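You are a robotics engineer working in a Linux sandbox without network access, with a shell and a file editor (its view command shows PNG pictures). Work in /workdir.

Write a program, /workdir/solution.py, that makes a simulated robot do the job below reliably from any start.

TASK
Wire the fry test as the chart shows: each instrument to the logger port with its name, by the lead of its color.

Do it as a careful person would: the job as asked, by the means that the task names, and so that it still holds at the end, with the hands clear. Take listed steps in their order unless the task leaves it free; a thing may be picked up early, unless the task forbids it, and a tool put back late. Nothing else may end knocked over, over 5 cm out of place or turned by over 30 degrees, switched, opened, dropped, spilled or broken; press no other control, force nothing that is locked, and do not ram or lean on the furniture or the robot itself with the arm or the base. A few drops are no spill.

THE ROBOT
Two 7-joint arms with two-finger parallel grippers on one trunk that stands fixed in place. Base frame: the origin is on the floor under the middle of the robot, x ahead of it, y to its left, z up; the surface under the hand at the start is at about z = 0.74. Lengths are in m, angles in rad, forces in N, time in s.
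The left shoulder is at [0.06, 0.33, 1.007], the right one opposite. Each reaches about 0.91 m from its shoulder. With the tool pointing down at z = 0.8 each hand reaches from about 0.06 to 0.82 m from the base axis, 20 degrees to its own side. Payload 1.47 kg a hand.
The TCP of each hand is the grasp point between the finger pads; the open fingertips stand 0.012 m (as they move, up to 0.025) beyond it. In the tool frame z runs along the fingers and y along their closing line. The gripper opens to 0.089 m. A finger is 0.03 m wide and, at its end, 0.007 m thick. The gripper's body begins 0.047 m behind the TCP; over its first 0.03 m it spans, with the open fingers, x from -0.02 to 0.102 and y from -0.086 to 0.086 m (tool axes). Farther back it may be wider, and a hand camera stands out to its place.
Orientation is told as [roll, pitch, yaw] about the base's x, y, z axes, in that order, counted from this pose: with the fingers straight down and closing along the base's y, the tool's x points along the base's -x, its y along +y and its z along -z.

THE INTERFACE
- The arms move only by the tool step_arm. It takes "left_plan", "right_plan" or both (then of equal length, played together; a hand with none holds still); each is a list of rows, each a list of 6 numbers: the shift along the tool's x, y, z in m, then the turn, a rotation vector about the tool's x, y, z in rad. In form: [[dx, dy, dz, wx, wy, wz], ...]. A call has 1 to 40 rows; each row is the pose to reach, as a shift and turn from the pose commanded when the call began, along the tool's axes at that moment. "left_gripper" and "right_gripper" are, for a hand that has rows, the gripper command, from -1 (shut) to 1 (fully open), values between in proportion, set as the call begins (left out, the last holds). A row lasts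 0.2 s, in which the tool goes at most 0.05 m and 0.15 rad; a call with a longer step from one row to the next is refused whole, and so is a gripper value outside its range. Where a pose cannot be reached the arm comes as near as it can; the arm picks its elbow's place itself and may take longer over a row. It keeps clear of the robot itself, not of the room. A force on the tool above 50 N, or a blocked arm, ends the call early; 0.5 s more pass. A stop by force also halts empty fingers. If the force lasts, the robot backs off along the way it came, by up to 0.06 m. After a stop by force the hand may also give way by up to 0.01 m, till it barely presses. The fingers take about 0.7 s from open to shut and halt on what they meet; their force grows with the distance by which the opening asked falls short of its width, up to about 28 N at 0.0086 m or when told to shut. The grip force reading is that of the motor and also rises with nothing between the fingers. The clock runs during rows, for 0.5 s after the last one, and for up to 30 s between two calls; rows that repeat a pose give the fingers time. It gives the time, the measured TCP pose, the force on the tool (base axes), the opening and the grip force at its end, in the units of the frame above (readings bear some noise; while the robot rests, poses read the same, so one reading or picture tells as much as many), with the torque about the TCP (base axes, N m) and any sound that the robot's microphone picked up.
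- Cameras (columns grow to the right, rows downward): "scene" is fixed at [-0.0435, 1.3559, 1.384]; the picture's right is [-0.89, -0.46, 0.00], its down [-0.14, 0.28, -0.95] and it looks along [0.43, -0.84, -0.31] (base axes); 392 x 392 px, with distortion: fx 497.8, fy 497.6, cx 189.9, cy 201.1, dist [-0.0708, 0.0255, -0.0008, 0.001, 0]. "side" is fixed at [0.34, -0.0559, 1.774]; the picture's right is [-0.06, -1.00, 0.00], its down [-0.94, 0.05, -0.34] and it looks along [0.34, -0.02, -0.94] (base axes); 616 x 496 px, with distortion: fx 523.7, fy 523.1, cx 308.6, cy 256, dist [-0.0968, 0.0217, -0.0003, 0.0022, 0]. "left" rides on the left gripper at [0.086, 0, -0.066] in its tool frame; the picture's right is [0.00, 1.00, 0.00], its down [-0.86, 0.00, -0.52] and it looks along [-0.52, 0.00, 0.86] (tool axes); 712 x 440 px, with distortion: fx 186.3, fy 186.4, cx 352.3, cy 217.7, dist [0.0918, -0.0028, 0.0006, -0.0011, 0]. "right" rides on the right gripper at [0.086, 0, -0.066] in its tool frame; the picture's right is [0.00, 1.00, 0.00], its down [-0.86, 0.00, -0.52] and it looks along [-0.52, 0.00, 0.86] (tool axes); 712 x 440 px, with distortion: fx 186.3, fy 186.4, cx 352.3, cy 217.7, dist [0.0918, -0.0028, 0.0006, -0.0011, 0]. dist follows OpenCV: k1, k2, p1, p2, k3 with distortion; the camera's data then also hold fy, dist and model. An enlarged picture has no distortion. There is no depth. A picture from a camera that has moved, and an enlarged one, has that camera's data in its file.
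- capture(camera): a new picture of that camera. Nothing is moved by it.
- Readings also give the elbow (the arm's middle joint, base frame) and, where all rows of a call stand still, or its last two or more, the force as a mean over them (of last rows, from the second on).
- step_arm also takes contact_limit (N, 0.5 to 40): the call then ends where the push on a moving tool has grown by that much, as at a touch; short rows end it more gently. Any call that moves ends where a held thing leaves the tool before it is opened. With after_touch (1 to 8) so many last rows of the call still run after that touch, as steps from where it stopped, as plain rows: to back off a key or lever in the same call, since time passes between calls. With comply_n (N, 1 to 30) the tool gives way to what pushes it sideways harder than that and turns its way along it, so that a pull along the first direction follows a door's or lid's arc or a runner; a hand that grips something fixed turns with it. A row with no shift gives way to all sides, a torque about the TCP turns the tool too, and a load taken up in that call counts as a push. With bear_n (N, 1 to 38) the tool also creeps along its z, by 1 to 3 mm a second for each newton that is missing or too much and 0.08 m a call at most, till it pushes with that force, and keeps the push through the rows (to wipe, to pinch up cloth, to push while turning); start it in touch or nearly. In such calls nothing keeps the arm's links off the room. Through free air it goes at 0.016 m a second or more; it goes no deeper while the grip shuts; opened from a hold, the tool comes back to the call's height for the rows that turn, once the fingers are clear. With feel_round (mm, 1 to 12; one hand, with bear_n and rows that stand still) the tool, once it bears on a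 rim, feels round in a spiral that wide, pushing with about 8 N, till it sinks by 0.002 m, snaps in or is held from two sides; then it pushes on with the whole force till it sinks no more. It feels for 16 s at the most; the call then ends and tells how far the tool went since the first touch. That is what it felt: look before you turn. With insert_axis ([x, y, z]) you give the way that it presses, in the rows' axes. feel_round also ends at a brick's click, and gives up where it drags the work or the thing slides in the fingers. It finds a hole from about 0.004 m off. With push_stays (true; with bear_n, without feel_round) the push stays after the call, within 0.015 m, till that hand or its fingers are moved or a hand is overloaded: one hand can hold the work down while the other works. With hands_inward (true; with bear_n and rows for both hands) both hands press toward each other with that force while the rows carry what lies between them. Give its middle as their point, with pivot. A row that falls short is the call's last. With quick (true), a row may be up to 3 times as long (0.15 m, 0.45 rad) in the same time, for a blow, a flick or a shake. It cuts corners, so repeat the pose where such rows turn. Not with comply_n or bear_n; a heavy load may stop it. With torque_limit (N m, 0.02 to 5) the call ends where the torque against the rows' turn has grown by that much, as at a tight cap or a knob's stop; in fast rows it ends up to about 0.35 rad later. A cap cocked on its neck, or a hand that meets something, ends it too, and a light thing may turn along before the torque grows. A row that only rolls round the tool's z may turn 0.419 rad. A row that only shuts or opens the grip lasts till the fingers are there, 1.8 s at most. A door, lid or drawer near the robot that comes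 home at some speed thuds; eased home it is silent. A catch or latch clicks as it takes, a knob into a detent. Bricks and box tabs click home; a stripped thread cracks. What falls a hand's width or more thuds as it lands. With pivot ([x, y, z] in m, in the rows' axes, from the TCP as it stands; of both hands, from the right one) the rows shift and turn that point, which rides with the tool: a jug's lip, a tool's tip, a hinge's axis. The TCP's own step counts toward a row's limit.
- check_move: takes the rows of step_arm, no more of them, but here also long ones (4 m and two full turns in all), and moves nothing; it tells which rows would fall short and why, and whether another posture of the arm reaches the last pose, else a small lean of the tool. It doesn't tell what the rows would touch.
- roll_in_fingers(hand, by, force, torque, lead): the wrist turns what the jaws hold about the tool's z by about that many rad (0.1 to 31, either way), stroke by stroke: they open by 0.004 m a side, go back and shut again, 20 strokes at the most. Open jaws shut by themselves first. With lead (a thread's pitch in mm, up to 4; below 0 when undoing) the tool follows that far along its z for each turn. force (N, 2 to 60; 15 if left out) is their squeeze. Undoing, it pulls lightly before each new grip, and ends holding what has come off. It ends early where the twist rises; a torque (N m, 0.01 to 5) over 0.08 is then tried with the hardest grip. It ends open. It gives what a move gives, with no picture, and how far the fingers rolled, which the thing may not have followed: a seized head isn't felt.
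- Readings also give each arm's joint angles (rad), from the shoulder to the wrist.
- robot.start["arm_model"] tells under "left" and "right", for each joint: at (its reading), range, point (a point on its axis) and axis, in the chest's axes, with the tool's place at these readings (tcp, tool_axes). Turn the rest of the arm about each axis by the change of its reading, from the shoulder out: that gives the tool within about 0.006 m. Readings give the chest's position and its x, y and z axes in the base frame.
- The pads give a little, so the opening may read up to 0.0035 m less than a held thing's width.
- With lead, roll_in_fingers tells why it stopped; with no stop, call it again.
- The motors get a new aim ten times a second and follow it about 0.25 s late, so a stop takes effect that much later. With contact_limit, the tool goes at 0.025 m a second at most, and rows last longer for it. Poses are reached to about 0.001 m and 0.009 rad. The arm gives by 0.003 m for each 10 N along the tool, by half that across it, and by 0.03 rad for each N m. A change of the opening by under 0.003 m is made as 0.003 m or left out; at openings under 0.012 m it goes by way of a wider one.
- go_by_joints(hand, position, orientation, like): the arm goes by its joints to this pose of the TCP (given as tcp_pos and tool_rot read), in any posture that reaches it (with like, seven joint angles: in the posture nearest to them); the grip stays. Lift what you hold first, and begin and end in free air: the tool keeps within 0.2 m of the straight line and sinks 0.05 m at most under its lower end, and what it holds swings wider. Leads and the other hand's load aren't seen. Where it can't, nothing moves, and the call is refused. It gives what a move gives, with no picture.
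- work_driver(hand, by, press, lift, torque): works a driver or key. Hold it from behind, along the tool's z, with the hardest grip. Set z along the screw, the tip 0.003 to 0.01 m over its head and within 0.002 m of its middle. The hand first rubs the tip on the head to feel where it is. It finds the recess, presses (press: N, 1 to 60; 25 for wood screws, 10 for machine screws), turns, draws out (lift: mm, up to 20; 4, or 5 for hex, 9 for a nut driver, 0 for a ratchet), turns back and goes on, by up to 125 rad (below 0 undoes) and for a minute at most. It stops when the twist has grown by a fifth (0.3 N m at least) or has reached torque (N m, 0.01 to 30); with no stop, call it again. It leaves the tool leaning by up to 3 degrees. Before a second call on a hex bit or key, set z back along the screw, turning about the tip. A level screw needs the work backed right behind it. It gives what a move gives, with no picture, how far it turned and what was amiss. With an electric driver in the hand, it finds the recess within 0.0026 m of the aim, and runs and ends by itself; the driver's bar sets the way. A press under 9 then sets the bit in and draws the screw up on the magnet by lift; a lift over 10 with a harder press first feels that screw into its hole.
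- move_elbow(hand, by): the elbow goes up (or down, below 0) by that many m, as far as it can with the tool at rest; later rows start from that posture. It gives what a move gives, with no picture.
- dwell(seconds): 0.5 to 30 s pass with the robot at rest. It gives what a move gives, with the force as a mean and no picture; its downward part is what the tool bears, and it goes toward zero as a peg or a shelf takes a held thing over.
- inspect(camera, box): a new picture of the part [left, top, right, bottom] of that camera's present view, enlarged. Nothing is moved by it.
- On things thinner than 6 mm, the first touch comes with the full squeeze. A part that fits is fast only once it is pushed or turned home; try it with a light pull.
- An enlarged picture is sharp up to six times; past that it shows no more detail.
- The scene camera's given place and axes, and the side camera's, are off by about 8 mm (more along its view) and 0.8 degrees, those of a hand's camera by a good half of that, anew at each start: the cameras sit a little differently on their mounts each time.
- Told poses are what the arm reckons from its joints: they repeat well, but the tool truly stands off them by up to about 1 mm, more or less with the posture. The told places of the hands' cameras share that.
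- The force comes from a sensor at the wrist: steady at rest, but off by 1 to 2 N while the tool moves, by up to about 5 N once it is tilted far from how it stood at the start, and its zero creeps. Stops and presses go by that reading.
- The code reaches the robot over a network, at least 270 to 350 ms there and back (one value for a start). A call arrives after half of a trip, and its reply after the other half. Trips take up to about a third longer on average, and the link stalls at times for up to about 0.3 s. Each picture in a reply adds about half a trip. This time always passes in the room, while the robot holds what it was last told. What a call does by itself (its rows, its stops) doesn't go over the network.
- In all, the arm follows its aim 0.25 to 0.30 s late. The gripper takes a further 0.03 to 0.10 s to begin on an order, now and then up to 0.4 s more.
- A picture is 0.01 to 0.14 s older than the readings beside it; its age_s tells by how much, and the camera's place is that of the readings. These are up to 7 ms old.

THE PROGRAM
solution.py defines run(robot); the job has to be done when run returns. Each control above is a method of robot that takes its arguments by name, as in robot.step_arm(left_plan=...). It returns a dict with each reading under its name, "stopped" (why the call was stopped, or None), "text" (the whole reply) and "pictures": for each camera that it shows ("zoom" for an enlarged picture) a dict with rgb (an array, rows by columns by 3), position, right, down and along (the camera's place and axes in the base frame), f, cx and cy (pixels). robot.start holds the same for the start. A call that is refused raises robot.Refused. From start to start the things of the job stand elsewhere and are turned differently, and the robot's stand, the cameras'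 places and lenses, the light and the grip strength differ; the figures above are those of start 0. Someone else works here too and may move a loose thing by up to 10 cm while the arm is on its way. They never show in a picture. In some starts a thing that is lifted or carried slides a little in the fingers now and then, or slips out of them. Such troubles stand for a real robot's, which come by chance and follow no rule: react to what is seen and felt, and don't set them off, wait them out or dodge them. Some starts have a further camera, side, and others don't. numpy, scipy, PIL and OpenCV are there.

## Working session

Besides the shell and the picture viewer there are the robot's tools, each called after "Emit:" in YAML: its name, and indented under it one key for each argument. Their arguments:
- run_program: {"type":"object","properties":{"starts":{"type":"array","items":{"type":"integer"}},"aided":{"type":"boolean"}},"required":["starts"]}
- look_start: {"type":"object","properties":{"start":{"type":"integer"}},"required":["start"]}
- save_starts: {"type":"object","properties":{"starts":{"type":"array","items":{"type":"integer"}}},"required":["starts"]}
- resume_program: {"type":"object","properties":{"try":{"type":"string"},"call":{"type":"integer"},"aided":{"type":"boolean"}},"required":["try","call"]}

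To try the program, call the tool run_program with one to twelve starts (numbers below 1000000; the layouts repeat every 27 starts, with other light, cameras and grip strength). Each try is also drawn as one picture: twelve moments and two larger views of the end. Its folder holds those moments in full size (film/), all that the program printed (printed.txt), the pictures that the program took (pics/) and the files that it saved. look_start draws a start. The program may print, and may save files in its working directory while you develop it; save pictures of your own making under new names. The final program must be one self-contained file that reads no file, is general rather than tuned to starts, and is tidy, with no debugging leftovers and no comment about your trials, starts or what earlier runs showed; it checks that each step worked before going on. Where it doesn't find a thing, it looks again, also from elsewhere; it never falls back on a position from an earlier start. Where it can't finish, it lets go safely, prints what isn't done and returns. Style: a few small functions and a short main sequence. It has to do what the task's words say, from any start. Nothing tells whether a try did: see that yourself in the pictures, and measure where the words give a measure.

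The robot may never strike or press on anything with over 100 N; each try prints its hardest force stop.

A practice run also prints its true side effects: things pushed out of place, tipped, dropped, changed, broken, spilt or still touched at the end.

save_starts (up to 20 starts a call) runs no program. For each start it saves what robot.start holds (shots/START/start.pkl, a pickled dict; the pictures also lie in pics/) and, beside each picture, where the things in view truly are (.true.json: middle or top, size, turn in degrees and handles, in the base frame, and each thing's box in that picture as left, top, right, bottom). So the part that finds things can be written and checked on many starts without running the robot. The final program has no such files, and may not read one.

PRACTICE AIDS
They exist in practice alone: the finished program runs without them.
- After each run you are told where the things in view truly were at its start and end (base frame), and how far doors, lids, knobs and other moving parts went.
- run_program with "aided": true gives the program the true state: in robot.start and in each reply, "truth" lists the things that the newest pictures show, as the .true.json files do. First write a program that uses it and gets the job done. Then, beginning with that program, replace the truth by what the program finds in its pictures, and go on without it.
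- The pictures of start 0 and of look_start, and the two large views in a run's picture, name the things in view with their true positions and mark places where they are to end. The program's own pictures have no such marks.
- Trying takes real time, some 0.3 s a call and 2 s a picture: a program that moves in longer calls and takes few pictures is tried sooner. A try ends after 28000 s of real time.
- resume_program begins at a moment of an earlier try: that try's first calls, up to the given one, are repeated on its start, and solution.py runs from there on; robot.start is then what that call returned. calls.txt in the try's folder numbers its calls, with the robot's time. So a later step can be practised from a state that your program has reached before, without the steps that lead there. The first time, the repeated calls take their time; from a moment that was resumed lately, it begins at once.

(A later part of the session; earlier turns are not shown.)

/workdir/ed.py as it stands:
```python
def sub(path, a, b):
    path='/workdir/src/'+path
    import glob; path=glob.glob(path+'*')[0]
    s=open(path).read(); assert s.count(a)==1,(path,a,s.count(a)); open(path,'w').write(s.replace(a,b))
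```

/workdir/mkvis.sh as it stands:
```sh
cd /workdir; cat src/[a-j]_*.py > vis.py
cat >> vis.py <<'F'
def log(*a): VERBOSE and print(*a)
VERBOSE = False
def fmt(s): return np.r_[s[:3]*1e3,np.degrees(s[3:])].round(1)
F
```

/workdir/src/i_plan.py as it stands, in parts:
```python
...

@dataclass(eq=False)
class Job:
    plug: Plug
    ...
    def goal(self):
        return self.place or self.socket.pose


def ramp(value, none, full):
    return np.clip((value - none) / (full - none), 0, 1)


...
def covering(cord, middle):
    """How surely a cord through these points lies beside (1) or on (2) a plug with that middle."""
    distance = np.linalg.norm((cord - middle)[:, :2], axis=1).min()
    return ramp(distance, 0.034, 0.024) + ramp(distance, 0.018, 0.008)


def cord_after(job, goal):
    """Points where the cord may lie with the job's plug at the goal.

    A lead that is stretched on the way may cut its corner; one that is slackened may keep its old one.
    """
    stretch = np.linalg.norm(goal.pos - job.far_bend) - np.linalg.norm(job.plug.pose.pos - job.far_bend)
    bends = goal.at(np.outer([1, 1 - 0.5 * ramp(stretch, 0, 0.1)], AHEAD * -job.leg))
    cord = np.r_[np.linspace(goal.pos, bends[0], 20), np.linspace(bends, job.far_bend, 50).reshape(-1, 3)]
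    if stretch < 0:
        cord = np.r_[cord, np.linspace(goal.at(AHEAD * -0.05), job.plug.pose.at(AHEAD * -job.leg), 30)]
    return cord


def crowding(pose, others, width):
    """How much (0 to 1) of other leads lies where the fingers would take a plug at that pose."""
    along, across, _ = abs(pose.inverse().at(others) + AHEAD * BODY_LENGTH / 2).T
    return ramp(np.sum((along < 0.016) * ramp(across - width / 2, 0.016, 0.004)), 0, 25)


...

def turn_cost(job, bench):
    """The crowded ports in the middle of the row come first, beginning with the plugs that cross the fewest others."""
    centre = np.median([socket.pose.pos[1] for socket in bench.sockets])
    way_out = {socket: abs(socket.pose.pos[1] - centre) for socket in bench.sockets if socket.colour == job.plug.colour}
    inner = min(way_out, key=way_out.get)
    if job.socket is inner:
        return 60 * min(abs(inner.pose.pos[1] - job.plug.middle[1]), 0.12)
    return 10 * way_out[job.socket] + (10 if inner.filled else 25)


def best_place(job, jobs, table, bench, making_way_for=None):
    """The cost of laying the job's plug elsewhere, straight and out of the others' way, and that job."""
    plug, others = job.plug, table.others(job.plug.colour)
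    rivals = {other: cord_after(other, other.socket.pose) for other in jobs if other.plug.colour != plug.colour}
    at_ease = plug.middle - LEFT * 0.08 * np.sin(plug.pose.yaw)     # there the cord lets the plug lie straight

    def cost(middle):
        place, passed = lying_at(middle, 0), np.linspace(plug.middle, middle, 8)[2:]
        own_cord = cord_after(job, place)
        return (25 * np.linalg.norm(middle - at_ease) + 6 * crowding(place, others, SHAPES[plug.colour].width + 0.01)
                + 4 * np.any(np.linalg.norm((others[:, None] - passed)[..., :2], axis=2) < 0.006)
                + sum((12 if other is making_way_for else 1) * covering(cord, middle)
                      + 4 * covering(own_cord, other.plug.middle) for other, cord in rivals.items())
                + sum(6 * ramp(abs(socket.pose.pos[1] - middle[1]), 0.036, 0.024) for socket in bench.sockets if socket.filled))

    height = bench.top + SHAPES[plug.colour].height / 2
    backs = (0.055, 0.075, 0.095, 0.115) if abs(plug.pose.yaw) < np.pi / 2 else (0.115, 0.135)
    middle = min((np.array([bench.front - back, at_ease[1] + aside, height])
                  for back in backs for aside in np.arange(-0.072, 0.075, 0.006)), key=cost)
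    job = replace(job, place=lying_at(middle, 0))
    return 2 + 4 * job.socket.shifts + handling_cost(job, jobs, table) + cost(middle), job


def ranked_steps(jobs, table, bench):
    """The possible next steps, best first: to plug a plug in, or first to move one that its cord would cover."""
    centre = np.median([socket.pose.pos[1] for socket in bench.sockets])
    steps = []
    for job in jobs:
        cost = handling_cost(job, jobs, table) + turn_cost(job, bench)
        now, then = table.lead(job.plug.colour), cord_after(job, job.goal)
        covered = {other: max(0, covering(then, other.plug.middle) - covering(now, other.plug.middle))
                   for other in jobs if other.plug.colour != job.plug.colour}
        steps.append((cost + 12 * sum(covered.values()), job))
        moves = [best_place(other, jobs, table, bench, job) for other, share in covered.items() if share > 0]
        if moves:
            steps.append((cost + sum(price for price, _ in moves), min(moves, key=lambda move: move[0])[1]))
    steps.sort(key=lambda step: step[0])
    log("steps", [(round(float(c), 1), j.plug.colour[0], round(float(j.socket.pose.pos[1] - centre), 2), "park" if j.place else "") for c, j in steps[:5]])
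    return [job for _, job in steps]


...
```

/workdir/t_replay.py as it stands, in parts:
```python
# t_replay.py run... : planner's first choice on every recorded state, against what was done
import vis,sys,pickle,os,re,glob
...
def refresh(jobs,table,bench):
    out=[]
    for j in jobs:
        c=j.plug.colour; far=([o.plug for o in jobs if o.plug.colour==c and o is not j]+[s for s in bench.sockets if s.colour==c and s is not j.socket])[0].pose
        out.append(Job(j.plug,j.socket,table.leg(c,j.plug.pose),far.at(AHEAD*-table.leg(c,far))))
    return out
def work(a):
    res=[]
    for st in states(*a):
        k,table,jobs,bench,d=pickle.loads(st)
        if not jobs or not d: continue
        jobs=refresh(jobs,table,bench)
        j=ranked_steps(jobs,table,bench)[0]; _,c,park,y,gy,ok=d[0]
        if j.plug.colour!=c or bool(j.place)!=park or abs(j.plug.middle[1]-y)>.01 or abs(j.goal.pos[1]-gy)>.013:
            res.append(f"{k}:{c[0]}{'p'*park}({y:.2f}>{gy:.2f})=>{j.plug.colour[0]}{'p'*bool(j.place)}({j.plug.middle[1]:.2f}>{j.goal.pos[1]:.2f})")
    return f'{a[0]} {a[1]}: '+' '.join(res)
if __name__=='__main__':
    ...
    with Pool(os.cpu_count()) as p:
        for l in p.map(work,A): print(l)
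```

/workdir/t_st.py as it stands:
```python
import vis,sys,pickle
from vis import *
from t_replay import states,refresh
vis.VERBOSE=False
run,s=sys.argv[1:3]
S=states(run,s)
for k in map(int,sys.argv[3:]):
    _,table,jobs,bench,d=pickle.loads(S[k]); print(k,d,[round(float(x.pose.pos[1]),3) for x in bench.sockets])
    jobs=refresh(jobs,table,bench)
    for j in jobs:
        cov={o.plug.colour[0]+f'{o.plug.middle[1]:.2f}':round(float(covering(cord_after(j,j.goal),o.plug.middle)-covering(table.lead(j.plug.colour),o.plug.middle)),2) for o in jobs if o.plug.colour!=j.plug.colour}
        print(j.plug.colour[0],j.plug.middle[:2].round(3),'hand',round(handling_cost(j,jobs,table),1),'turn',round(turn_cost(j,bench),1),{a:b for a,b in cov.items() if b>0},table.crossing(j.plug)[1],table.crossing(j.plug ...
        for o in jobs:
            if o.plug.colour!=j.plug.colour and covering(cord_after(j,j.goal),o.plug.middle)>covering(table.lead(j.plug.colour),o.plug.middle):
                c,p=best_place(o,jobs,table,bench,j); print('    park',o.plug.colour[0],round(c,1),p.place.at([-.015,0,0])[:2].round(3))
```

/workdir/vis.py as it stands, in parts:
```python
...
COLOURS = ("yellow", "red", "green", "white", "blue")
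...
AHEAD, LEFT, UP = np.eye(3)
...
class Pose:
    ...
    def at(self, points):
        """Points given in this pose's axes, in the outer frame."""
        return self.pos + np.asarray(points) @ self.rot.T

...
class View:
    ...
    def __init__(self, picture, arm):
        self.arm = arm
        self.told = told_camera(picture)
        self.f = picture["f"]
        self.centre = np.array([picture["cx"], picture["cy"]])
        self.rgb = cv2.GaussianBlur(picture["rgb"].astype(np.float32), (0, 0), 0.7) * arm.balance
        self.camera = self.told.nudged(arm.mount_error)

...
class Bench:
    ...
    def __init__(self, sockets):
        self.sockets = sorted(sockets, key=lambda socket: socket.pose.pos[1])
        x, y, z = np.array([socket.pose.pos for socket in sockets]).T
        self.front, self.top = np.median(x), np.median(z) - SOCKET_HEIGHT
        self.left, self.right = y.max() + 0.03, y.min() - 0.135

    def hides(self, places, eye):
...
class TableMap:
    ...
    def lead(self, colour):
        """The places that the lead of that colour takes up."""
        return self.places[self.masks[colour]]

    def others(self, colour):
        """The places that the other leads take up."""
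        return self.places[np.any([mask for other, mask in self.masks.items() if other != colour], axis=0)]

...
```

Emit:
run_program:
  starts: [2700,2704,2708,2718,2709,2712,2715,2723,2722]

```text
start 2700: the program ran to its end; ended at 940 s after 510 calls; force stops 0; side effects: none; picture: runs/020_start2700/film.png
truly, at the start (base frame, m): yellow lead middle [0.542, 0.11, 0.744]; yellow plug middle [0.665, 0.235, 0.747], turned -106.0 degrees; yellow plug middle [0.577, -0.062, 0.747], turned -106.0 degrees; red lead middle [0.596, 0.222, 0.743]; red plug middle [0.682, 0.309, 0.746], turned -109.0 degrees; red plug middle [0.612, 0.101, 0.746], turned -109.0 degrees; green lead middle [0.588, -0.235, 0.743]; green plug middle [0.651, -0.125, 0.746], turned -95.0 degrees; green plug middle [0.631, -0.354, 0.746], turned -95.0 degrees; white lead middle [0.566, -0.24, 0.743]; white plug middle [0.65, -0.081, 0.745], turned -92.0 degrees; white plug middle [0.641, -0.403, 0.745], turned -92.0 degrees; blue lead middle [0.506, -0.214, 0.741]; blue plug middle [0.652, -0.031, 0.745], turned -102.0 degrees; blue plug middle [0.568, -0.441, 0.745], turned -102.0 degrees
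truly, at the end (base frame, m): yellow lead middle [0.588, 0.135, 0.756]; yellow plug middle [0.703, 0.22, 0.776], turned -90.0 degrees; yellow plug middle [0.703, 0.054, 0.776], turned -90.0 degrees; red lead middle [0.621, 0.071, 0.764]; red plug middle [0.702, 0.135, 0.776], turned -91.0 degrees; red plug middle [0.703, 0.012, 0.776], turned -89.0 degrees; green lead middle [0.624, -0.111, 0.768]; green plug middle [0.703, -0.03, 0.776], turned -91.0 degrees; green plug middle [0.703, -0.195, 0.776], turned -90.0 degrees; white lead middle [0.591, -0.177, 0.757]; white plug middle [0.7, -0.072, 0.776], turned -90.0 degrees; white plug middle [0.7, -0.285, 0.776], turned -90.0 degrees; blue lead middle [0.555, -0.24, 0.753]; blue plug middle [0.7, -0.114, 0.776], turned -90.0 degrees; blue plug middle [0.7, -0.375, 0.776], turned -90.0 degrees

start 2704: the program ran to its end; ended at 870 s after 484 calls; force stops 0; side effects: none; picture: runs/020_start2704/film.png
truly, at the start (base frame, m): yellow lead middle [0.581, 0.27, 0.745]; yellow plug middle [0.705, 0.415, 0.746], turned -105.0 degrees; yellow plug middle [0.626, 0.115, 0.746], turned -105.0 degrees; red lead middle [0.556, 0.277, 0.743]; red plug middle [0.617, 0.383, 0.746], turned -94.0 degrees; red plug middle [0.602, 0.164, 0.746], turned -94.0 degrees; green lead middle [0.561, -0.157, 0.743]; green plug middle [0.61, -0.04, 0.746], turned -88.0 degrees; green plug middle [0.62, -0.27, 0.746], turned -88.0 degrees; white lead middle [0.524, -0.149, 0.744]; white plug middle [0.633, 0.004, 0.745], turned -93.0 degrees; white plug middle [0.568, -0.311, 0.746], turned -94.0 degrees; blue lead middle [0.525, -0.167, 0.743]; blue plug middle [0.607, 0.05, 0.745], turned -83.0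 degrees; blue plug middle [0.654, -0.365, 0.745], turned -84.0 degrees
truly, at the end (base frame, m): yellow lead middle [0.601, 0.196, 0.758]; yellow plug middle [0.703, 0.32, 0.776], turned -90.0 degrees; yellow plug middle [0.703, 0.154, 0.776], turned -90.0 degrees; red lead middle [0.642, 0.195, 0.764]; red plug middle [0.703, 0.235, 0.776], turned -90.0 degrees; red plug middle [0.703, 0.112, 0.776], turned -90.0 degrees; green lead middle [0.624, -0.011, 0.764]; green plug middle [0.703, 0.07, 0.776], turned -91.0 degrees; green plug middle [0.703, -0.095, 0.776], turned -90.0 degrees; white lead middle [0.591, -0.083, 0.756]; white plug middle [0.7, 0.028, 0.776], turned -91.0 degrees; white plug middle [0.7, -0.185, 0.776], turned -90.0 degrees; blue lead middle [0.556, -0.149, 0.753]; blue plug middle [0.7, -0.014, 0.776], turned -90.0 degrees; blue plug middle [0.7, -0.275, 0.776], turned -90.0 degrees

start 2708: the program ran to its end; ended at 880 s after 489 calls; force stops 0; side effects: none; picture: runs/020_start2708/film.png
truly, at the start (base frame, m): yellow lead middle [0.568, 0.328, 0.743]; yellow plug middle [0.661, 0.477, 0.746], turned -94.0 degrees; yellow plug middle [0.64, 0.167, 0.746], turned -94.0 degrees; red lead middle [0.523, 0.262, 0.744]; red plug middle [0.616, 0.341, 0.747], turned -113.0 degrees; red plug middle [0.529, 0.14, 0.746], turned -113.0 degrees; green lead middle [0.607, -0.106, 0.743]; green plug middle [0.651, 0.013, 0.746], turned -85.0 degrees; green plug middle [0.67, -0.216, 0.746], turned -85.0 degrees; white lead middle [0.55, -0.116, 0.743]; white plug middle [0.592, 0.058, 0.746], turned -77.0 degrees; white plug middle [0.663, -0.256, 0.745], turned -77.0 degrees; blue lead middle [0.565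, -0.11, 0.744]; blue plug middle [0.674, 0.054, 0.745], turned -91.0 degrees; blue plug middle [0.666, -0.364, 0.745], turned -91.0 degrees
truly, at the end (base frame, m): yellow lead middle [0.589, 0.284, 0.757]; yellow plug middle [0.703, 0.37, 0.776], turned -90.0 degrees; yellow plug middle [0.703, 0.204, 0.776], turned -90.0 degrees; red lead middle [0.623, 0.221, 0.759]; red plug middle [0.703, 0.285, 0.776], turned -90.0 degrees; red plug middle [0.703, 0.162, 0.776], turned -89.0 degrees; green lead middle [0.624, 0.039, 0.765]; green plug middle [0.703, 0.12, 0.776], turned -91.0 degrees; green plug middle [0.703, -0.045, 0.776], turned -89.0 degrees; white lead middle [0.59, -0.03, 0.756]; white plug middle [0.7, 0.078, 0.776], turned -90.0 degrees; white plug middle [0.7, -0.135, 0.776], turned -89.0 degrees; blue lead middle [0.566, -0.069, 0.755]; blue plug middle [0.7, 0.036, 0.776], turned -90.0 degrees; blue plug middle [0.7, -0.225, 0.776], turned -90.0 degrees

start 2718: the program ran to its end; ended at 1289 s after 695 calls; force stops 0; side effects: none; picture: runs/020_start2718/film.png
truly, at the start (base frame, m): yellow lead middle [0.579, 0.208, 0.743]; yellow plug middle [0.675, 0.36, 0.746], turned -88.0 degrees; yellow plug middle [0.657, 0.05, 0.746], turned -93.0 degrees; red lead middle [0.569, 0.167, 0.744]; red plug middle [0.664, 0.238, 0.746], turned -120.0 degrees; red plug middle [0.575, 0.046, 0.746], turned -112.0 degrees; green lead middle [0.609, -0.196, 0.743]; green plug middle [0.654, -0.078, 0.746], turned -85.0 degrees; green plug middle [0.672, -0.307, 0.746], turned -85.0 degrees; white lead middle [0.537, -0.211, 0.743]; white plug middle [0.59, -0.04, 0.746], turned -80.0 degrees; white plug middle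 [0.642, -0.356, 0.745], turned -80.0 degrees; blue lead middle [0.542, -0.229, 0.743]; blue plug middle [0.664, -0.013, 0.745], turned -88.0 degrees; blue plug middle [0.637, -0.43, 0.745], turned -90.0 degrees
truly, at the end (base frame, m): yellow lead middle [0.589, 0.183, 0.757]; yellow plug middle [0.703, 0.27, 0.776], turned -90.0 degrees; yellow plug middle [0.703, 0.104, 0.776], turned -90.0 degrees; red lead middle [0.621, 0.121, 0.764]; red plug middle [0.703, 0.185, 0.776], turned -90.0 degrees; red plug middle [0.703, 0.062, 0.776], turned -89.0 degrees; green lead middle [0.627, -0.064, 0.76]; green plug middle [0.703, 0.02, 0.776], turned -91.0 degrees; green plug middle [0.703, -0.145, 0.776], turned -89.0 degrees; white lead middle [0.599, -0.143, 0.756]; white plug middle [0.7, -0.022, 0.776], turned -91.0 degrees; white plug middle [0.7, -0.235, 0.776], turned -90.0 degrees; blue lead middle [0.616, -0.151, 0.753]; blue plug middle [0.698, -0.064, 0.775], turned -91.0 degrees; blue plug middle [0.7, -0.325, 0.776], turned -90.0 degrees

start 2709: the program ran to its end; ended at 1046 s after 561 calls; force stops 0; side effects: none; picture: runs/020_start2709/film.png
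truly, at the start (base frame, m): yellow lead middle [0.573, 0.244, 0.744]; yellow plug middle [0.689, 0.373, 0.746], turned -104.0 degrees; yellow plug middle [0.619, 0.072, 0.746], turned -107.0 degrees; red lead middle [0.577, 0.216, 0.743]; red plug middle [0.602, 0.332, 0.747], turned -80.0 degrees; red plug middle [0.655, 0.119, 0.746], turned -79.0 degrees; green lead middle [0.616, -0.206, 0.743]; green plug middle [0.667, -0.09, 0.746], turned -88.0 degrees; green plug middle [0.673, -0.32, 0.746], turned -88.0 degrees; white lead middle [0.51, -0.212, 0.743]; white plug middle [0.579, -0.047, 0.746], turned -86.0 degrees; white plug middle [0.599, -0.368, 0.746], turned -86.0 degrees; blue lead middle [0.565, -0.211, 0.743]; blue plug middle [0.676, -0.004, 0.745], turned -91.0 degrees; blue plug middle [0.668, -0.422, 0.745], turned -91.0 degrees
truly, at the end (base frame, m): yellow lead middle [0.589, 0.186, 0.756]; yellow plug middle [0.703, 0.27, 0.776], turned -90.0 degrees; yellow plug middle [0.703, 0.104, 0.776], turned -90.0 degrees; red lead middle [0.621, 0.121, 0.764]; red plug middle [0.703, 0.185, 0.776], turned -91.0 degrees; red plug middle [0.703, 0.062, 0.776], turned -89.0 degrees; green lead middle [0.628, -0.067, 0.759]; green plug middle [0.702, 0.02, 0.776], turned -90.0 degrees; green plug middle [0.703, -0.145, 0.776], turned -90.0 degrees; white lead middle [0.637, -0.128, 0.763]; white plug middle [0.7, -0.021, 0.775], turned -92.0 degrees; white plug middle [0.7, -0.235, 0.776], turned -89.0 degrees; blue lead middle [0.554, -0.204, 0.753]; blue plug middle [0.7, -0.064, 0.776], turned -90.0 degrees; blue plug middle [0.7, -0.325, 0.776], turned -90.0 degrees

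start 2712: the program ran to its end; ended at 909 s after 495 calls; force stops 0; side effects: none; picture: runs/020_start2712/film.png
truly, at the start (base frame, m): yellow lead middle [0.608, 0.235, 0.743]; yellow plug middle [0.739, 0.351, 0.746], turned -111.0 degrees; yellow plug middle [0.625, 0.064, 0.746], turned -110.0 degrees; red lead middle [0.597, 0.211, 0.744]; red plug middle [0.652, 0.318, 0.747], turned -95.0 degrees; red plug middle [0.646, 0.092, 0.746], turned -101.0 degrees; green lead middle [0.587, -0.2, 0.743]; green plug middle [0.617, -0.076, 0.746], turned -78.0 degrees; green plug middle [0.663, -0.302, 0.746], turned -78.0 degrees; white lead middle [0.558, -0.2, 0.743]; white plug middle [0.638, -0.039, 0.745], turned -90.0 degrees; white plug middle [0.638, -0.361, 0.745], turned -90.0 degrees; blue lead middle [0.476, -0.175, 0.726]; blue plug middle [0.626, 0.003, 0.745], turned -103.0 degrees; blue plug middle [0.531, -0.404, 0.746], turned -105.0 degrees
truly, at the end (base frame, m): yellow lead middle [0.588, 0.184, 0.757]; yellow plug middle [0.703, 0.27, 0.776], turned -90.0 degrees; yellow plug middle [0.702, 0.104, 0.776], turned -90.0 degrees; red lead middle [0.664, 0.116, 0.793]; red plug middle [0.703, 0.185, 0.776], turned -90.0 degrees; red plug middle [0.703, 0.062, 0.776], turned -90.0 degrees; green lead middle [0.624, -0.061, 0.767]; green plug middle [0.703, 0.02, 0.776], turned -91.0 degrees; green plug middle [0.703, -0.145, 0.776], turned -90.0 degrees; white lead middle [0.591, -0.128, 0.757]; white plug middle [0.7, -0.022, 0.776], turned -90.0 degrees; white plug middle [0.7, -0.235, 0.776], turned -90.0 degrees; blue lead middle [0.555, -0.19, 0.753]; blue plug middle [0.7, -0.064, 0.776], turned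 -90.0 degrees; blue plug middle [0.7, -0.325, 0.776], turned -90.0 degrees

start 2715: the program ran to its end; ended at 797 s after 444 calls; force stops 0; side effects: none; picture: runs/020_start2715/film.png
truly, at the start (base frame, m): yellow lead middle [0.553, 0.206, 0.743]; yellow plug middle [0.638, 0.36, 0.746], turned -91.0 degrees; yellow plug middle [0.634, 0.05, 0.746], turned -91.0 degrees; red lead middle [0.603, 0.194, 0.743]; red plug middle [0.661, 0.302, 0.746], turned -92.0 degrees; red plug middle [0.653, 0.082, 0.746], turned -92.0 degrees; green lead middle [0.605, -0.197, 0.743]; green plug middle [0.66, -0.082, 0.746], turned -90.0 degrees; green plug middle [0.659, -0.312, 0.746], turned -90.0 degrees; white lead middle [0.566, -0.206, 0.743]; white plug middle [0.62, -0.035, 0.745], turned -82.0 degrees; white plug middle [0.668, -0.354, 0.745], turned -82.0 degrees; blue lead middle [0.539, -0.203, 0.743]; blue plug middle [0.628, 0.014, 0.745], turned -85.0 degrees; blue plug middle [0.663, -0.402, 0.745], turned -85.0 degrees
truly, at the end (base frame, m): yellow lead middle [0.589, 0.184, 0.757]; yellow plug middle [0.703, 0.27, 0.776], turned -90.0 degrees; yellow plug middle [0.703, 0.104, 0.776], turned -90.0 degrees; red lead middle [0.623, 0.122, 0.759]; red plug middle [0.703, 0.185, 0.776], turned -90.0 degrees; red plug middle [0.703, 0.062, 0.776], turned -89.0 degrees; green lead middle [0.623, -0.061, 0.766]; green plug middle [0.703, 0.02, 0.776], turned -90.0 degrees; green plug middle [0.702, -0.145, 0.776], turned -90.0 degrees; white lead middle [0.591, -0.132, 0.756]; white plug middle [0.7, -0.022, 0.776], turned -90.0 degrees; white plug middle [0.7, -0.235, 0.776], turned -90.0 degrees; blue lead middle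 [0.556, -0.202, 0.752]; blue plug middle [0.7, -0.064, 0.776], turned -90.0 degrees; blue plug middle [0.7, -0.325, 0.775], turned -90.0 degrees

start 2723: the program ran to its end; ended at 835 s after 468 calls; force stops 0; side effects: none; picture: runs/020_start2723/film.png
truly, at the start (base frame, m): yellow lead middle [0.531, 0.119, 0.743]; yellow plug middle [0.614, 0.274, 0.746], turned -90.0 degrees; yellow plug middle [0.612, -0.036, 0.746], turned -90.0 degrees; red lead middle [0.634, 0.15, 0.743]; red plug middle [0.709, 0.246, 0.746], turned -102.0 degrees; red plug middle [0.663, 0.031, 0.746], turned -102.0 degrees; green lead middle [0.575, -0.285, 0.743]; green plug middle [0.649, -0.182, 0.746], turned -100.0 degrees; green plug middle [0.608, -0.408, 0.746], turned -100.0 degrees; white lead middle [0.551, -0.283, 0.743]; white plug middle [0.66, -0.14, 0.745], turned -101.0 degrees; white plug middle [0.598, -0.456, 0.745], turned -101.0 degrees; blue lead middle [0.493, -0.294, 0.735]; blue plug middle [0.619, -0.095, 0.745], turned -95.0 degrees; blue plug middle [0.583, -0.511, 0.745], turned -95.0 degrees
truly, at the end (base frame, m): yellow lead middle [0.588, 0.084, 0.757]; yellow plug middle [0.703, 0.17, 0.776], turned -90.0 degrees; yellow plug middle [0.702, 0.004, 0.776], turned -89.0 degrees; red lead middle [0.623, 0.021, 0.759]; red plug middle [0.703, 0.085, 0.776], turned -90.0 degrees; red plug middle [0.703, -0.038, 0.776], turned -89.0 degrees; green lead middle [0.624, -0.161, 0.767]; green plug middle [0.703, -0.08, 0.776], turned -91.0 degrees; green plug middle [0.703, -0.245, 0.776], turned -90.0 degrees; white lead middle [0.591, -0.228, 0.757]; white plug middle [0.7, -0.122, 0.776], turned -90.0 degrees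; white plug middle [0.7, -0.335, 0.776], turned -90.0 degrees; blue lead middle [0.555, -0.295, 0.753]; blue plug middle [0.7, -0.164, 0.776], turned -90.0 degrees; blue plug middle [0.7, -0.425, 0.776], turned -90.0 degrees

start 2722: the program ran to its end; ended at 747 s after 421 calls; force stops 0; side effects: none; picture: runs/020_start2722/film.png
truly, at the start (base frame, m): yellow lead middle [0.497, 0.146, 0.742]; yellow plug middle [0.552, 0.313, 0.746], turned -80.0 degrees; yellow plug middle [0.604, 0.008, 0.746], turned -80.0 degrees; red lead middle [0.593, 0.195, 0.743]; red plug middle [0.662, 0.296, 0.746], turned -98.0 degrees; red plug middle [0.63, 0.079, 0.746], turned -98.0 degrees; green lead middle [0.61, -0.264, 0.743]; green plug middle [0.664, -0.148, 0.746], turned -90.0 degrees; green plug middle [0.664, -0.379, 0.746], turned -90.0 degrees; white lead middle [0.533, -0.259, 0.743]; white plug middle [0.607, -0.096, 0.745], turned -88.0 degrees; white plug middle [0.618, -0.418, 0.745], turned -88.0 degrees; blue lead middle [0.509, -0.244, 0.743]; blue plug middle [0.62, -0.037, 0.745], turned -91.0 degrees; blue plug middle [0.612, -0.455, 0.745], turned -91.0 degrees
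truly, at the end (base frame, m): yellow lead middle [0.589, 0.134, 0.757]; yellow plug middle [0.703, 0.22, 0.776], turned -90.0 degrees; yellow plug middle [0.703, 0.054, 0.776], turned -90.0 degrees; red lead middle [0.623, 0.072, 0.759]; red plug middle [0.703, 0.135, 0.776], turned -90.0 degrees; red plug middle [0.703, 0.012, 0.776], turned -89.0 degrees; green lead middle [0.624, -0.111, 0.766]; green plug middle [0.703, -0.03, 0.776], turned -91.0 degrees; green plug middle [0.703, -0.195, 0.776], turned -90.0 degrees; white lead middle [0.591, -0.178, 0.756]; white plug middle [0.7, -0.072, 0.776], turned -90.0 degrees; white plug middle [0.7, -0.285, 0.776], turned -90.0 degrees; blue lead middle [0.556, -0.25, 0.753]; blue plug middle [0.7, -0.114, 0.776], turned -90.0 degrees; blue plug middle [0.7, -0.375, 0.776], turned -90.0 degrees
```

```bash
cd /workdir && python3 sm.py 020 && python3 mos.py 020 R 2718:2-19 2709:2-7
```

```text
2700: gp w18 rp y18 b21 g14 g15 w20 b17 yp <337: fingers' way> yp~ r13 r26 y23 | seats 0.7 0.5 0.3 -1. -1.2 -0.7 0.4 0.4 -0.5 0.8 (10)
2704: gp w22 rp y24 r18 g16 wp b12 g15 w14 y18 b24 r20 | seats -0.2 -0. 0.5 0.5 0.6 1.2 1.2 0.8 1.4 1.6 (10)
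2708: yp r20 rp y15 r20 y21 bp w24 g18 b12 g12 w20 b14 | seats 0.1 0.1 0.5 -0.1 -0.4 0.3 0.2 0.2 0.3 0.3 (10)
2709: r21 w12 gp b <142: fingers' way> w17 rp y24 r30 y16 g18 g~ <366: fingers' way> gp~ g38 TUG018 b11 b26 | seats -0.3 -0.3 0.6 0.5 -0.7 0.1 0.8 1. 0.7 0.9 (10)
2712: r17 bp gp w14 b18 g17 g14 w18 b14 r17 yx239 y16 | seats 0.3 0.1 0.4 0.1 -0.7 0.2 0.4 -0.5 0.3 0.8 (10)
2715: w15 r20 y20 gp b16 g23 g17 r11 w14 y18 b17 | seats -0.3 0.4 -0. 1. 1.7 0.5 0.8 0.8 0.7 0.7 (10)
2718: y38 r19 r22 y23 g18 g22 b <275: has shifted between th> b22 wx418 <336: doesn't go in> w <408: fingers' way> wp <428: fingers' way> TUG wp b21 wp <524: fingers' way> TUG021 wp wp w12 w18 | seats 0.1 -0.2 0. -2. -0.4 -0.2 0.4 0. 0.1 0.7 (10)
2722: w13 r17 y13 b20 g19 g14 r14 w18 y19 b22 | seats 0.3 0.2 0.4 -0.3 -0.7 0.1 0.8 0.7 0.8 0.7 (10)
2723: r15 y17 bp gp w16 b13 g19 g17 r18 w19 y23 b19 | seats -0. -0.1 -0.1 -1.1 -1.4 -0.7 -0.7 -1. -0.2 0.3 (10)
```

View /workdir/v/a.png

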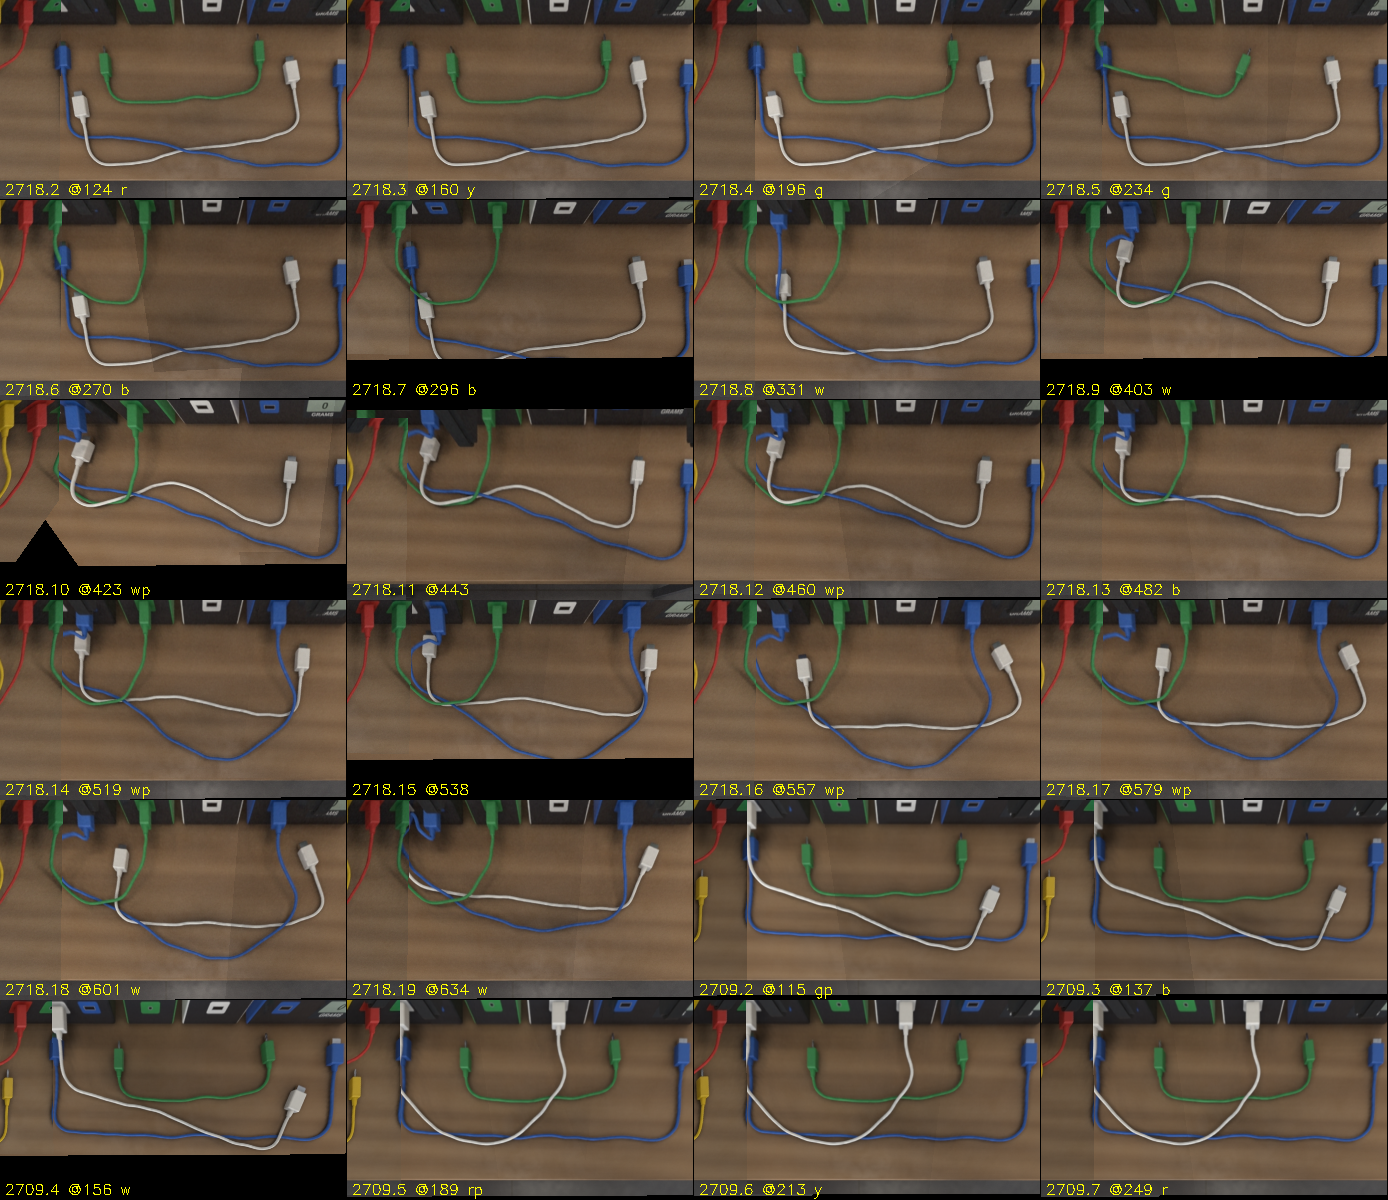

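```bash
cd /workdir && grep -E "^-- steps" runs/020_start2718/log.txt | sed -n 5,7p | cut -c1-200; grep -E "^-- steps" runs/020_start2709/log.txt | sed -n 1,3p | cut -c1-200; python3 t_st.py 020 2718 4 | grep -v -E "^. \[ 0.6.. -0.[34]";  python3 t_st.py 020 2709 1 | grep -v -E "^. \[ 0.6.. -0.[34]"; python3 mos.py 020 A 2709:0-1 2709:9-14 2712:9-10
```

```text
-- steps [(11.7, 'g', 0.02, ''), (18.4, 'g', 0.02, 'park'), (20.0, 'b', -0.06, 'park'), (26.4, 'g', -0.14, ''), (26.9, 'g', 0.02, 'park')]
-- steps [(12.8, 'g', -0.14, ''), (21.1, 'b', -0.06, 'park'), (22.9, 'b', -0.06, ''), (24.2, 'w', -0.02, 'park'), (29.0, 'w', -0.02, '')]
-- steps [(19.9, 'b', -0.06, ''), (21.0, 'w', -0.02, 'park'), (21.3, 'b', -0.06, 'park'), (28.0, 'w', -0.23, ''), (30.7, 'w', -0.02, '')]
-- steps [(9.5, 'r', 0.06, ''), (14.3, 'w', -0.02, ''), (14.6, 'b', -0.06, 'park'), (15.1, 'r', 0.06, 'park'), (15.7, 'y', 0.1, 'park')]
-- steps [(14.0, 'w', -0.02, ''), (14.3, 'r', 0.19, 'park'), (14.5, 'b', -0.06, 'park'), (15.5, 'y', 0.1, ''), (18.6, 'g', 0.02, '')]
-- steps [(11.1, 'g', 0.02, 'park'), (12.3, 'w', -0.23, ''), (14.0, 'r', 0.19, 'park'), (15.5, 'y', 0.1, ''), (18.4, 'b', -0.06, '')]
4 [[201, 'green', False, -0.0782, 0.0197, True]] [-0.325, -0.235, -0.145, -0.064, -0.022, 0.02, 0.062, 0.104, 0.185, 0.269]
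g [ 0.652 -0.078] hand 0.0 turn 5.9 {'b-0.01': 0.49} None [ 0.686 -0.314]
    park b 14.2 [0.601 0.006]
w [ 0.59  -0.041] hand 3.7 turn 1.1 {'g-0.08': 1.0, 'b-0.01': 1.97} blue [ 0.524 -0.19 ]
    park g 2.5 [ 0.661 -0.097]
    park b 11.1 [0.621 0.012]
    park g 3.2 [ 0.661 -0.289]
    park w 2.7 [ 0.641 -0.388]
b [ 0.664 -0.014] hand 10.6 turn 3.0 {'g-0.08': 1.36, 'w-0.04': 1.0} white [ 0.544 -0.046]
    park g 2.5 [ 0.661 -0.103]
    park w 10.8 [0.601 0.012]
1 [[87, 'white', False, -0.0469, -0.022, True]] [-0.325, -0.235, -0.145, -0.064, -0.022, 0.02, 0.062, 0.104, 0.185, 0.27]
y [0.617 0.07 ] hand 1.4 turn 2.0 {'r0.30': 1.0} red [0.59  0.276]
    park r 10.8 [0.661 0.234]
y [0.688 0.373] hand 10.1 turn 27.7 {} red [0.588 0.284]
r [0.61  0.296] hand 7.5 turn 11.9 {} yellow [0.582 0.232]
g [ 0.665 -0.09 ] hand 0.0 turn 6.6 {'b-0.00': 1.0} None [ 0.68  -0.328]
    park b 14.0 [0.601 0.01 ]
w [ 0.587 -0.047] hand 0.0 turn 1.5 {'b-0.00': 1.04} None [ 0.612 -0.378]
    park b 13.0 [0.621 0.022]
    park g 3.0 [ 0.661 -0.285]
    park w 3.4 [ 0.661 -0.378]
    park w 3.5 [ 0.601 -0.045]
b [ 0.677 -0.005] hand 9.7 turn 3.6 {'g-0.09': 0.81, 'w-0.05': 1.06} white [ 0.55  -0.044]
    park g 2.2 [ 0.661 -0.099]
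    park w 11.9 [0.621 0.021]
```

View /workdir/v/a.png

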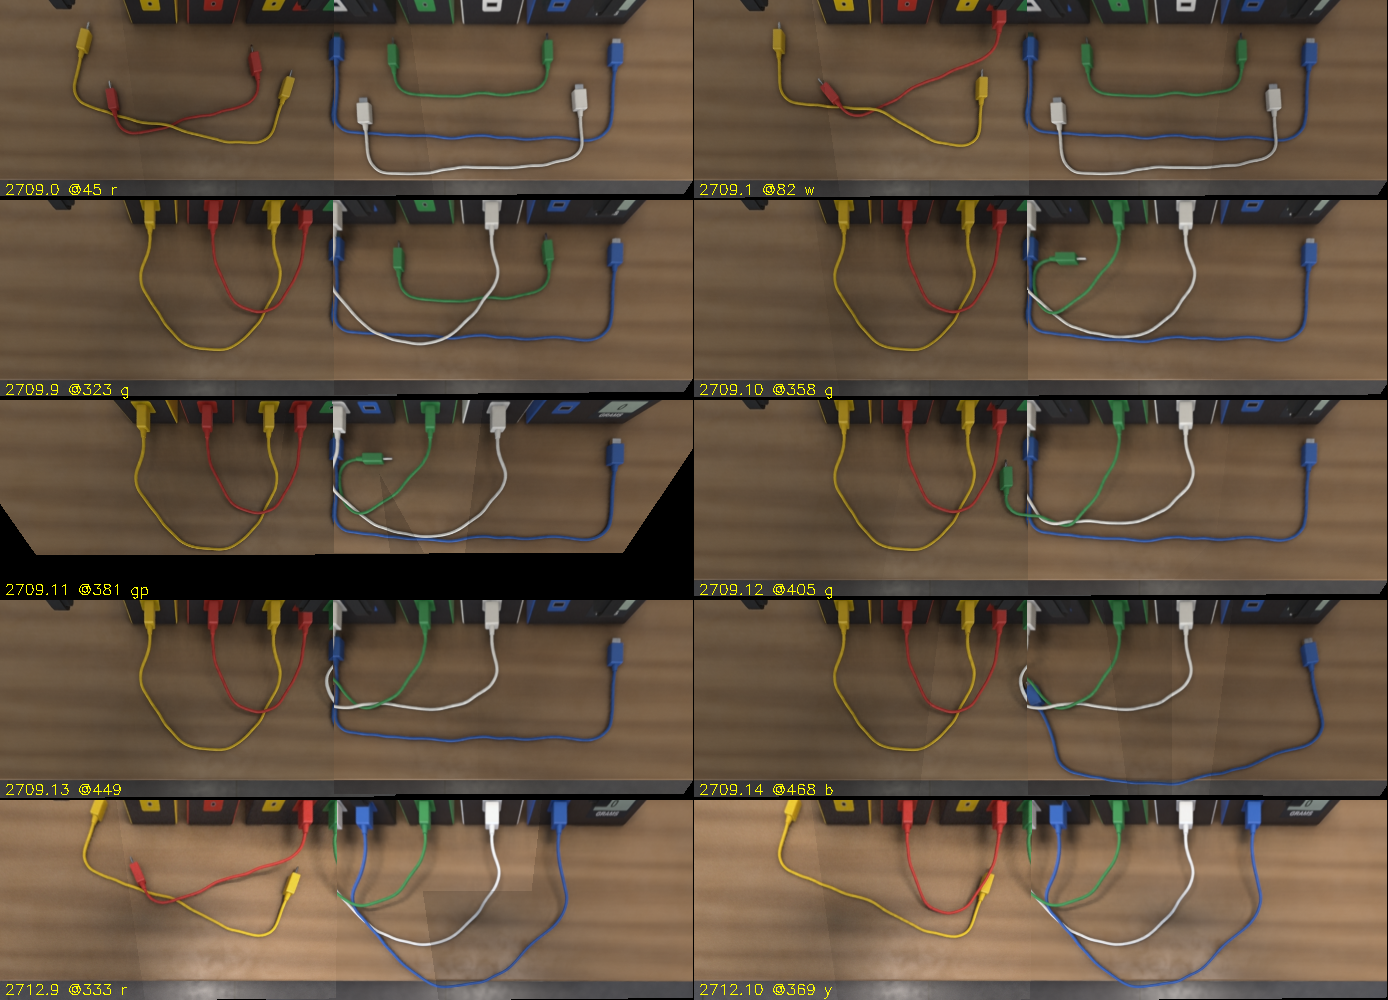

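```bash
cd /workdir && python3 - <<'E'
from ed import sub
sub('i_','''@dataclass(eq=False)
class Job:''','''OVERHANG = 0.10             # from a socket, a cord runs straight back through the air for about so far
COVER_COST = 20             # of laying a cord beside a plug that is still to be taken; a plain move costs about 3


@dataclass(eq=False)
class Job:''')
sub('i_','''    bends = goal.at(np.outer([1, 1 - 0.5 * ramp(stretch, 0, 0.1)], AHEAD * -job.leg))
    cord = np.r_[np.linspace(goal.pos, bends[0], 20), np.linspace(bends, job.far_bend, 50).reshape(-1, 3)]
''','''    legs = np.array([max(job.leg, OVERHANG), min(job.leg, OVERHANG) * (1 - 0.5 * ramp(stretch, 0, 0.1))])
    bends = goal.at(np.outer(legs, -AHEAD))
    cord = np.r_[np.linspace(goal.pos, bends[0], 20), np.linspace(bends, job.far_bend, 50).reshape(-1, 3)]
''')
sub('i_','''def crowding(''','''def newly_covered(job, other, table):
    """How much more the job's lead would cover another plug, once plugged in, than it does now."""
    middle, in_the_air = other.plug.middle, job.goal.at(np.outer(np.linspace(0, 0.07, 15), -AHEAD))
    now = covering(table.lead(job.plug.colour), middle)
    return max(covering(in_the_air, middle), covering(cord_after(job, job.goal), middle) - now)


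def crowding(''')
sub('i_','''        now, then = table.lead(job.plug.colour), cord_after(job, job.goal)
        covered = {other: max(0, covering(then, other.plug.middle) - covering(now, other.plug.middle))
                   for other in jobs if other.plug.colour != job.plug.colour}
        steps.append((cost + 12 * sum(covered.values()), job))
''','''        covered = {other: newly_covered(job, other, table) for other in jobs if other.plug.colour != job.plug.colour}
        steps.append((cost + COVER_COST * sum(covered.values()), job))
''')
sub('i_','''(12 if other is making_way_for else 1)''','''(COVER_COST if other is making_way_for else 1)''')
s=open('src/i_plan.py').read()
a=s.index('def turn_cost('); b=s.index('def best_place(')
s=s[:a]+'''def turn_cost(job, bench):
    """The logger's crowded ports come first, beginning with the plugs that cross the fewest others."""
    if job.socket in bench.ports:
        return 60 * min(abs(job.socket.pose.pos[1] - job.plug.middle[1]), 0.12)
    return (40 if not all(port.filled for port in bench.ports) else 0) + 10 * abs(job.socket.pose.pos[1] - bench.centre)


'''+s[b:]
open('src/i_plan.py','w').write(s)
sub('i_','''    centre = np.median([socket.pose.pos[1] for socket in bench.sockets])
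    steps = []''','''    steps = []''')
sub('i_','j.socket.pose.pos[1] - centre','j.socket.pose.pos[1] - bench.centre')
sub('c_','''        self.left, self.right = y.max() + 0.03, y.min() - 0.135
''','''        self.left, self.centre, self.right = y.max() + 0.03, np.median(y), y.min() - 0.135
        self.ports = [min(pair, key=lambda socket: abs(socket.pose.pos[1] - self.centre))       # the logger's
                      for colour in COLOURS if (pair := [socket for socket in sockets if socket.colour == colour])]
''')
s=open('t_replay.py').read()
s=s.replace("    out=[]\n    for j in jobs:\n        c=","    out=[]; bench.__init__(bench.sockets)\n    for j in jobs:\n        c=")
s=s.replace("if j.plug.colour!=c or bool(j.place)!=park or abs(j.plug.middle[1]-y)>.01 or abs(j.goal.pos[1]-gy)>.013:\n            res.append(f\"{k}:{c[0]}{'p'*park}({y:.2f}>{gy:.2f})=>{j.plug.colour[0]}{'p'*bool(j.place)}({j.plug.middle[1]:.2f}>{j.goal.pos[1]:.2f})\")",
"""U=lambda c,s:c[0] if s in bench.ports else c[0].upper()
        was=min((o for o in jobs if o.plug.colour==c),key=lambda o:abs(o.plug.middle[1]-y),default=j)
        a1,a2=U(c,was.socket)+'p'*park+'!'*(not ok),U(j.plug.colour,j.socket)+'p'*bool(j.place)
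        res.append(a1 if a1.strip('!')==a2 else f'{a1}>{a2}')""")
s=s.replace("f'{a[0]} {a[1]}: '","f'{int(a[1])%27:2d} {a[0]}: '").replace("for l in p.map(work,A)","for l in sorted(p.map(work,A))")
open('t_replay.py','w').write(s)
s=open('t_st.py').read()
s=s.replace("covering(cord_after(j,j.goal),o.plug.middle)-covering(table.lead(j.plug.colour),o.plug.middle)","newly_covered(j,o,table)").replace("covering(cord_after(j,j.goal),o.plug.middle)>covering(table.lead(j.plug.colour),o.plug.middle)","newly_covered(j,o,table)>0")
open('t_st.py','w').write(s)
E
sh mkvis.sh; timeout 575 python3 t_replay.py 010 011 014 015 020 | cut -c1-120
```

```text
 0 011: w>gp r>rp y gp b g G W B R>Y
 0 014: w>gp r>rp y gp b g G W Y>B B R! R
 0 020: gp w rp y b g G>Yp W>Yp B>Yp Yp! Yp r R Y
 1 011: y bp w b g>r Yp>r r R G W Y B
 1 015: y bp w b r g R G W Y B
 1 015: y bp w b>r r g R G W Y B
 2 011: r y gp w b g R Y G W B
 3 011: y>rp Yp>r r wp>Gp b>gp g>wp Gp w R G W Y B
 4 011: gp>rp bp>rp w Wp>rp b g>rp G>rp W>rp B>rp rp Rp>y rp Rp>y y>rp r Y R
 4 020: gp w rp y r g>Wp Wp>Gp b>Gp G W Y B R
 5 011: y gp w b g>r Yp>r r G R W Y B
 6 011: yp>gp gp bp>wp w>gp b g Rp y>Rp r G R W Y B
 7 011: rp y r gp Bp w b g G R W Y B
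 7 015: gp>rp w>rp rp y r b g G R W Y B
 8 010: Rp y r R>gp Y>gp bp>gp w>gp gp b g G W B
 8 015: yp r>Rp gp>bp b>wp w g Rp y! y! y!>R G y!>R R yp>y y Y Wp>W B>W W
 8 015: yp>Rp r>Rp gp b>wp w g Rp y! y! y!>G R y Y G Wp>W B>W W
 8 020: yp>gp r>Rp Rp y>Rp R>gp Y>bp bp w g>gp b>Gp G W B
 9 010: gp>rp Wp>rp b>rp w g G>rp W!>rp B>rp rp Rp y r R>W Y W
 9 020: r>rp w>Rp gp b! W>Rp Rp y R>b Y>b G>b g! gp>g g B>b b
10 010: r y R>gp Y>gp bp>gp g>gp Gp>w w b G W B
11 010: y>r gp w>Bp g b r G>R R W Y B
12 010: gp wp>bp b>bp g>gp w! w G>rp W>rp B>rp rp Rp y r Y R
12 011: gp bp w b g G>rp W>rp B>rp r>rp y>Rp R Y
12 015: gp bp>wp w>wp b rp>Wp y>Rp r g>Wp G R W Y B
12 020: r>gp bp>gp gp w b g G>Rp W>Rp B>Rp R>Rp y Y
13 010: w>gp g>rp b>rp rp y r G>R R W Y B
14 014: w>y y r>Yp gp b g R G W Y B
15 014: w>gp rp y r>Yp gp b g G R W Y B
15 015: w>gp rp y r>Yp gp b g G R W Y B
15 020: w r>rp y gp b g G R W Y B
16 010: rp>gp y>gp r>gp gp w Wp b g G R W Y B
16 015: gp w rp y b>Yp g>Wp r>Yp G R W Y B
17 014: r y bp>gp w>gp gp b g G R W Y B
17 015: r y bp>gp w>gp gp b g G R W Y B
18 010: y r gp b>bp w! g>w w! G>w w! R>w Y>w w W>Wp B
18 011: y r gp b>bp w g G R Y W>Wp B
18 015: y r R>gp Y>gp gp b!>bp w>b g G W B
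18 020: y>bp r R>gp Y>gp g>gp G>bp b!>wp b w! w! wp!>w Wp>w Wp>W B>W wp!>w wp>w wp>w wp>w w W
19 014: gp>y w>y y b>r r g G R W Y B
20 014: w>gp rp y r>Yp gp b g R G W Y B
20 015: w rp y r>Yp gp b g R G W Y B
20 015: w>gp rp y r>Yp gp b g R G W Y B
21 014: rp y gp bp w b g r G R W Y B
22 014: w b g>rp rp y>rp r G R W Y B
22 020: w r>b y b g G R W Y B
23 014: bp>rp w>gp gp>rp b>rp g>rp rp y r G R W Y B
23 020: r>rp y bp>gp gp w b g G R W Y B
24 014: gp w>rp b>rp rp y r g G R W Y B
25 014: y w b>r g r R G W Y B
26 014: rp y r gp w>bp b g G R W Y B
```

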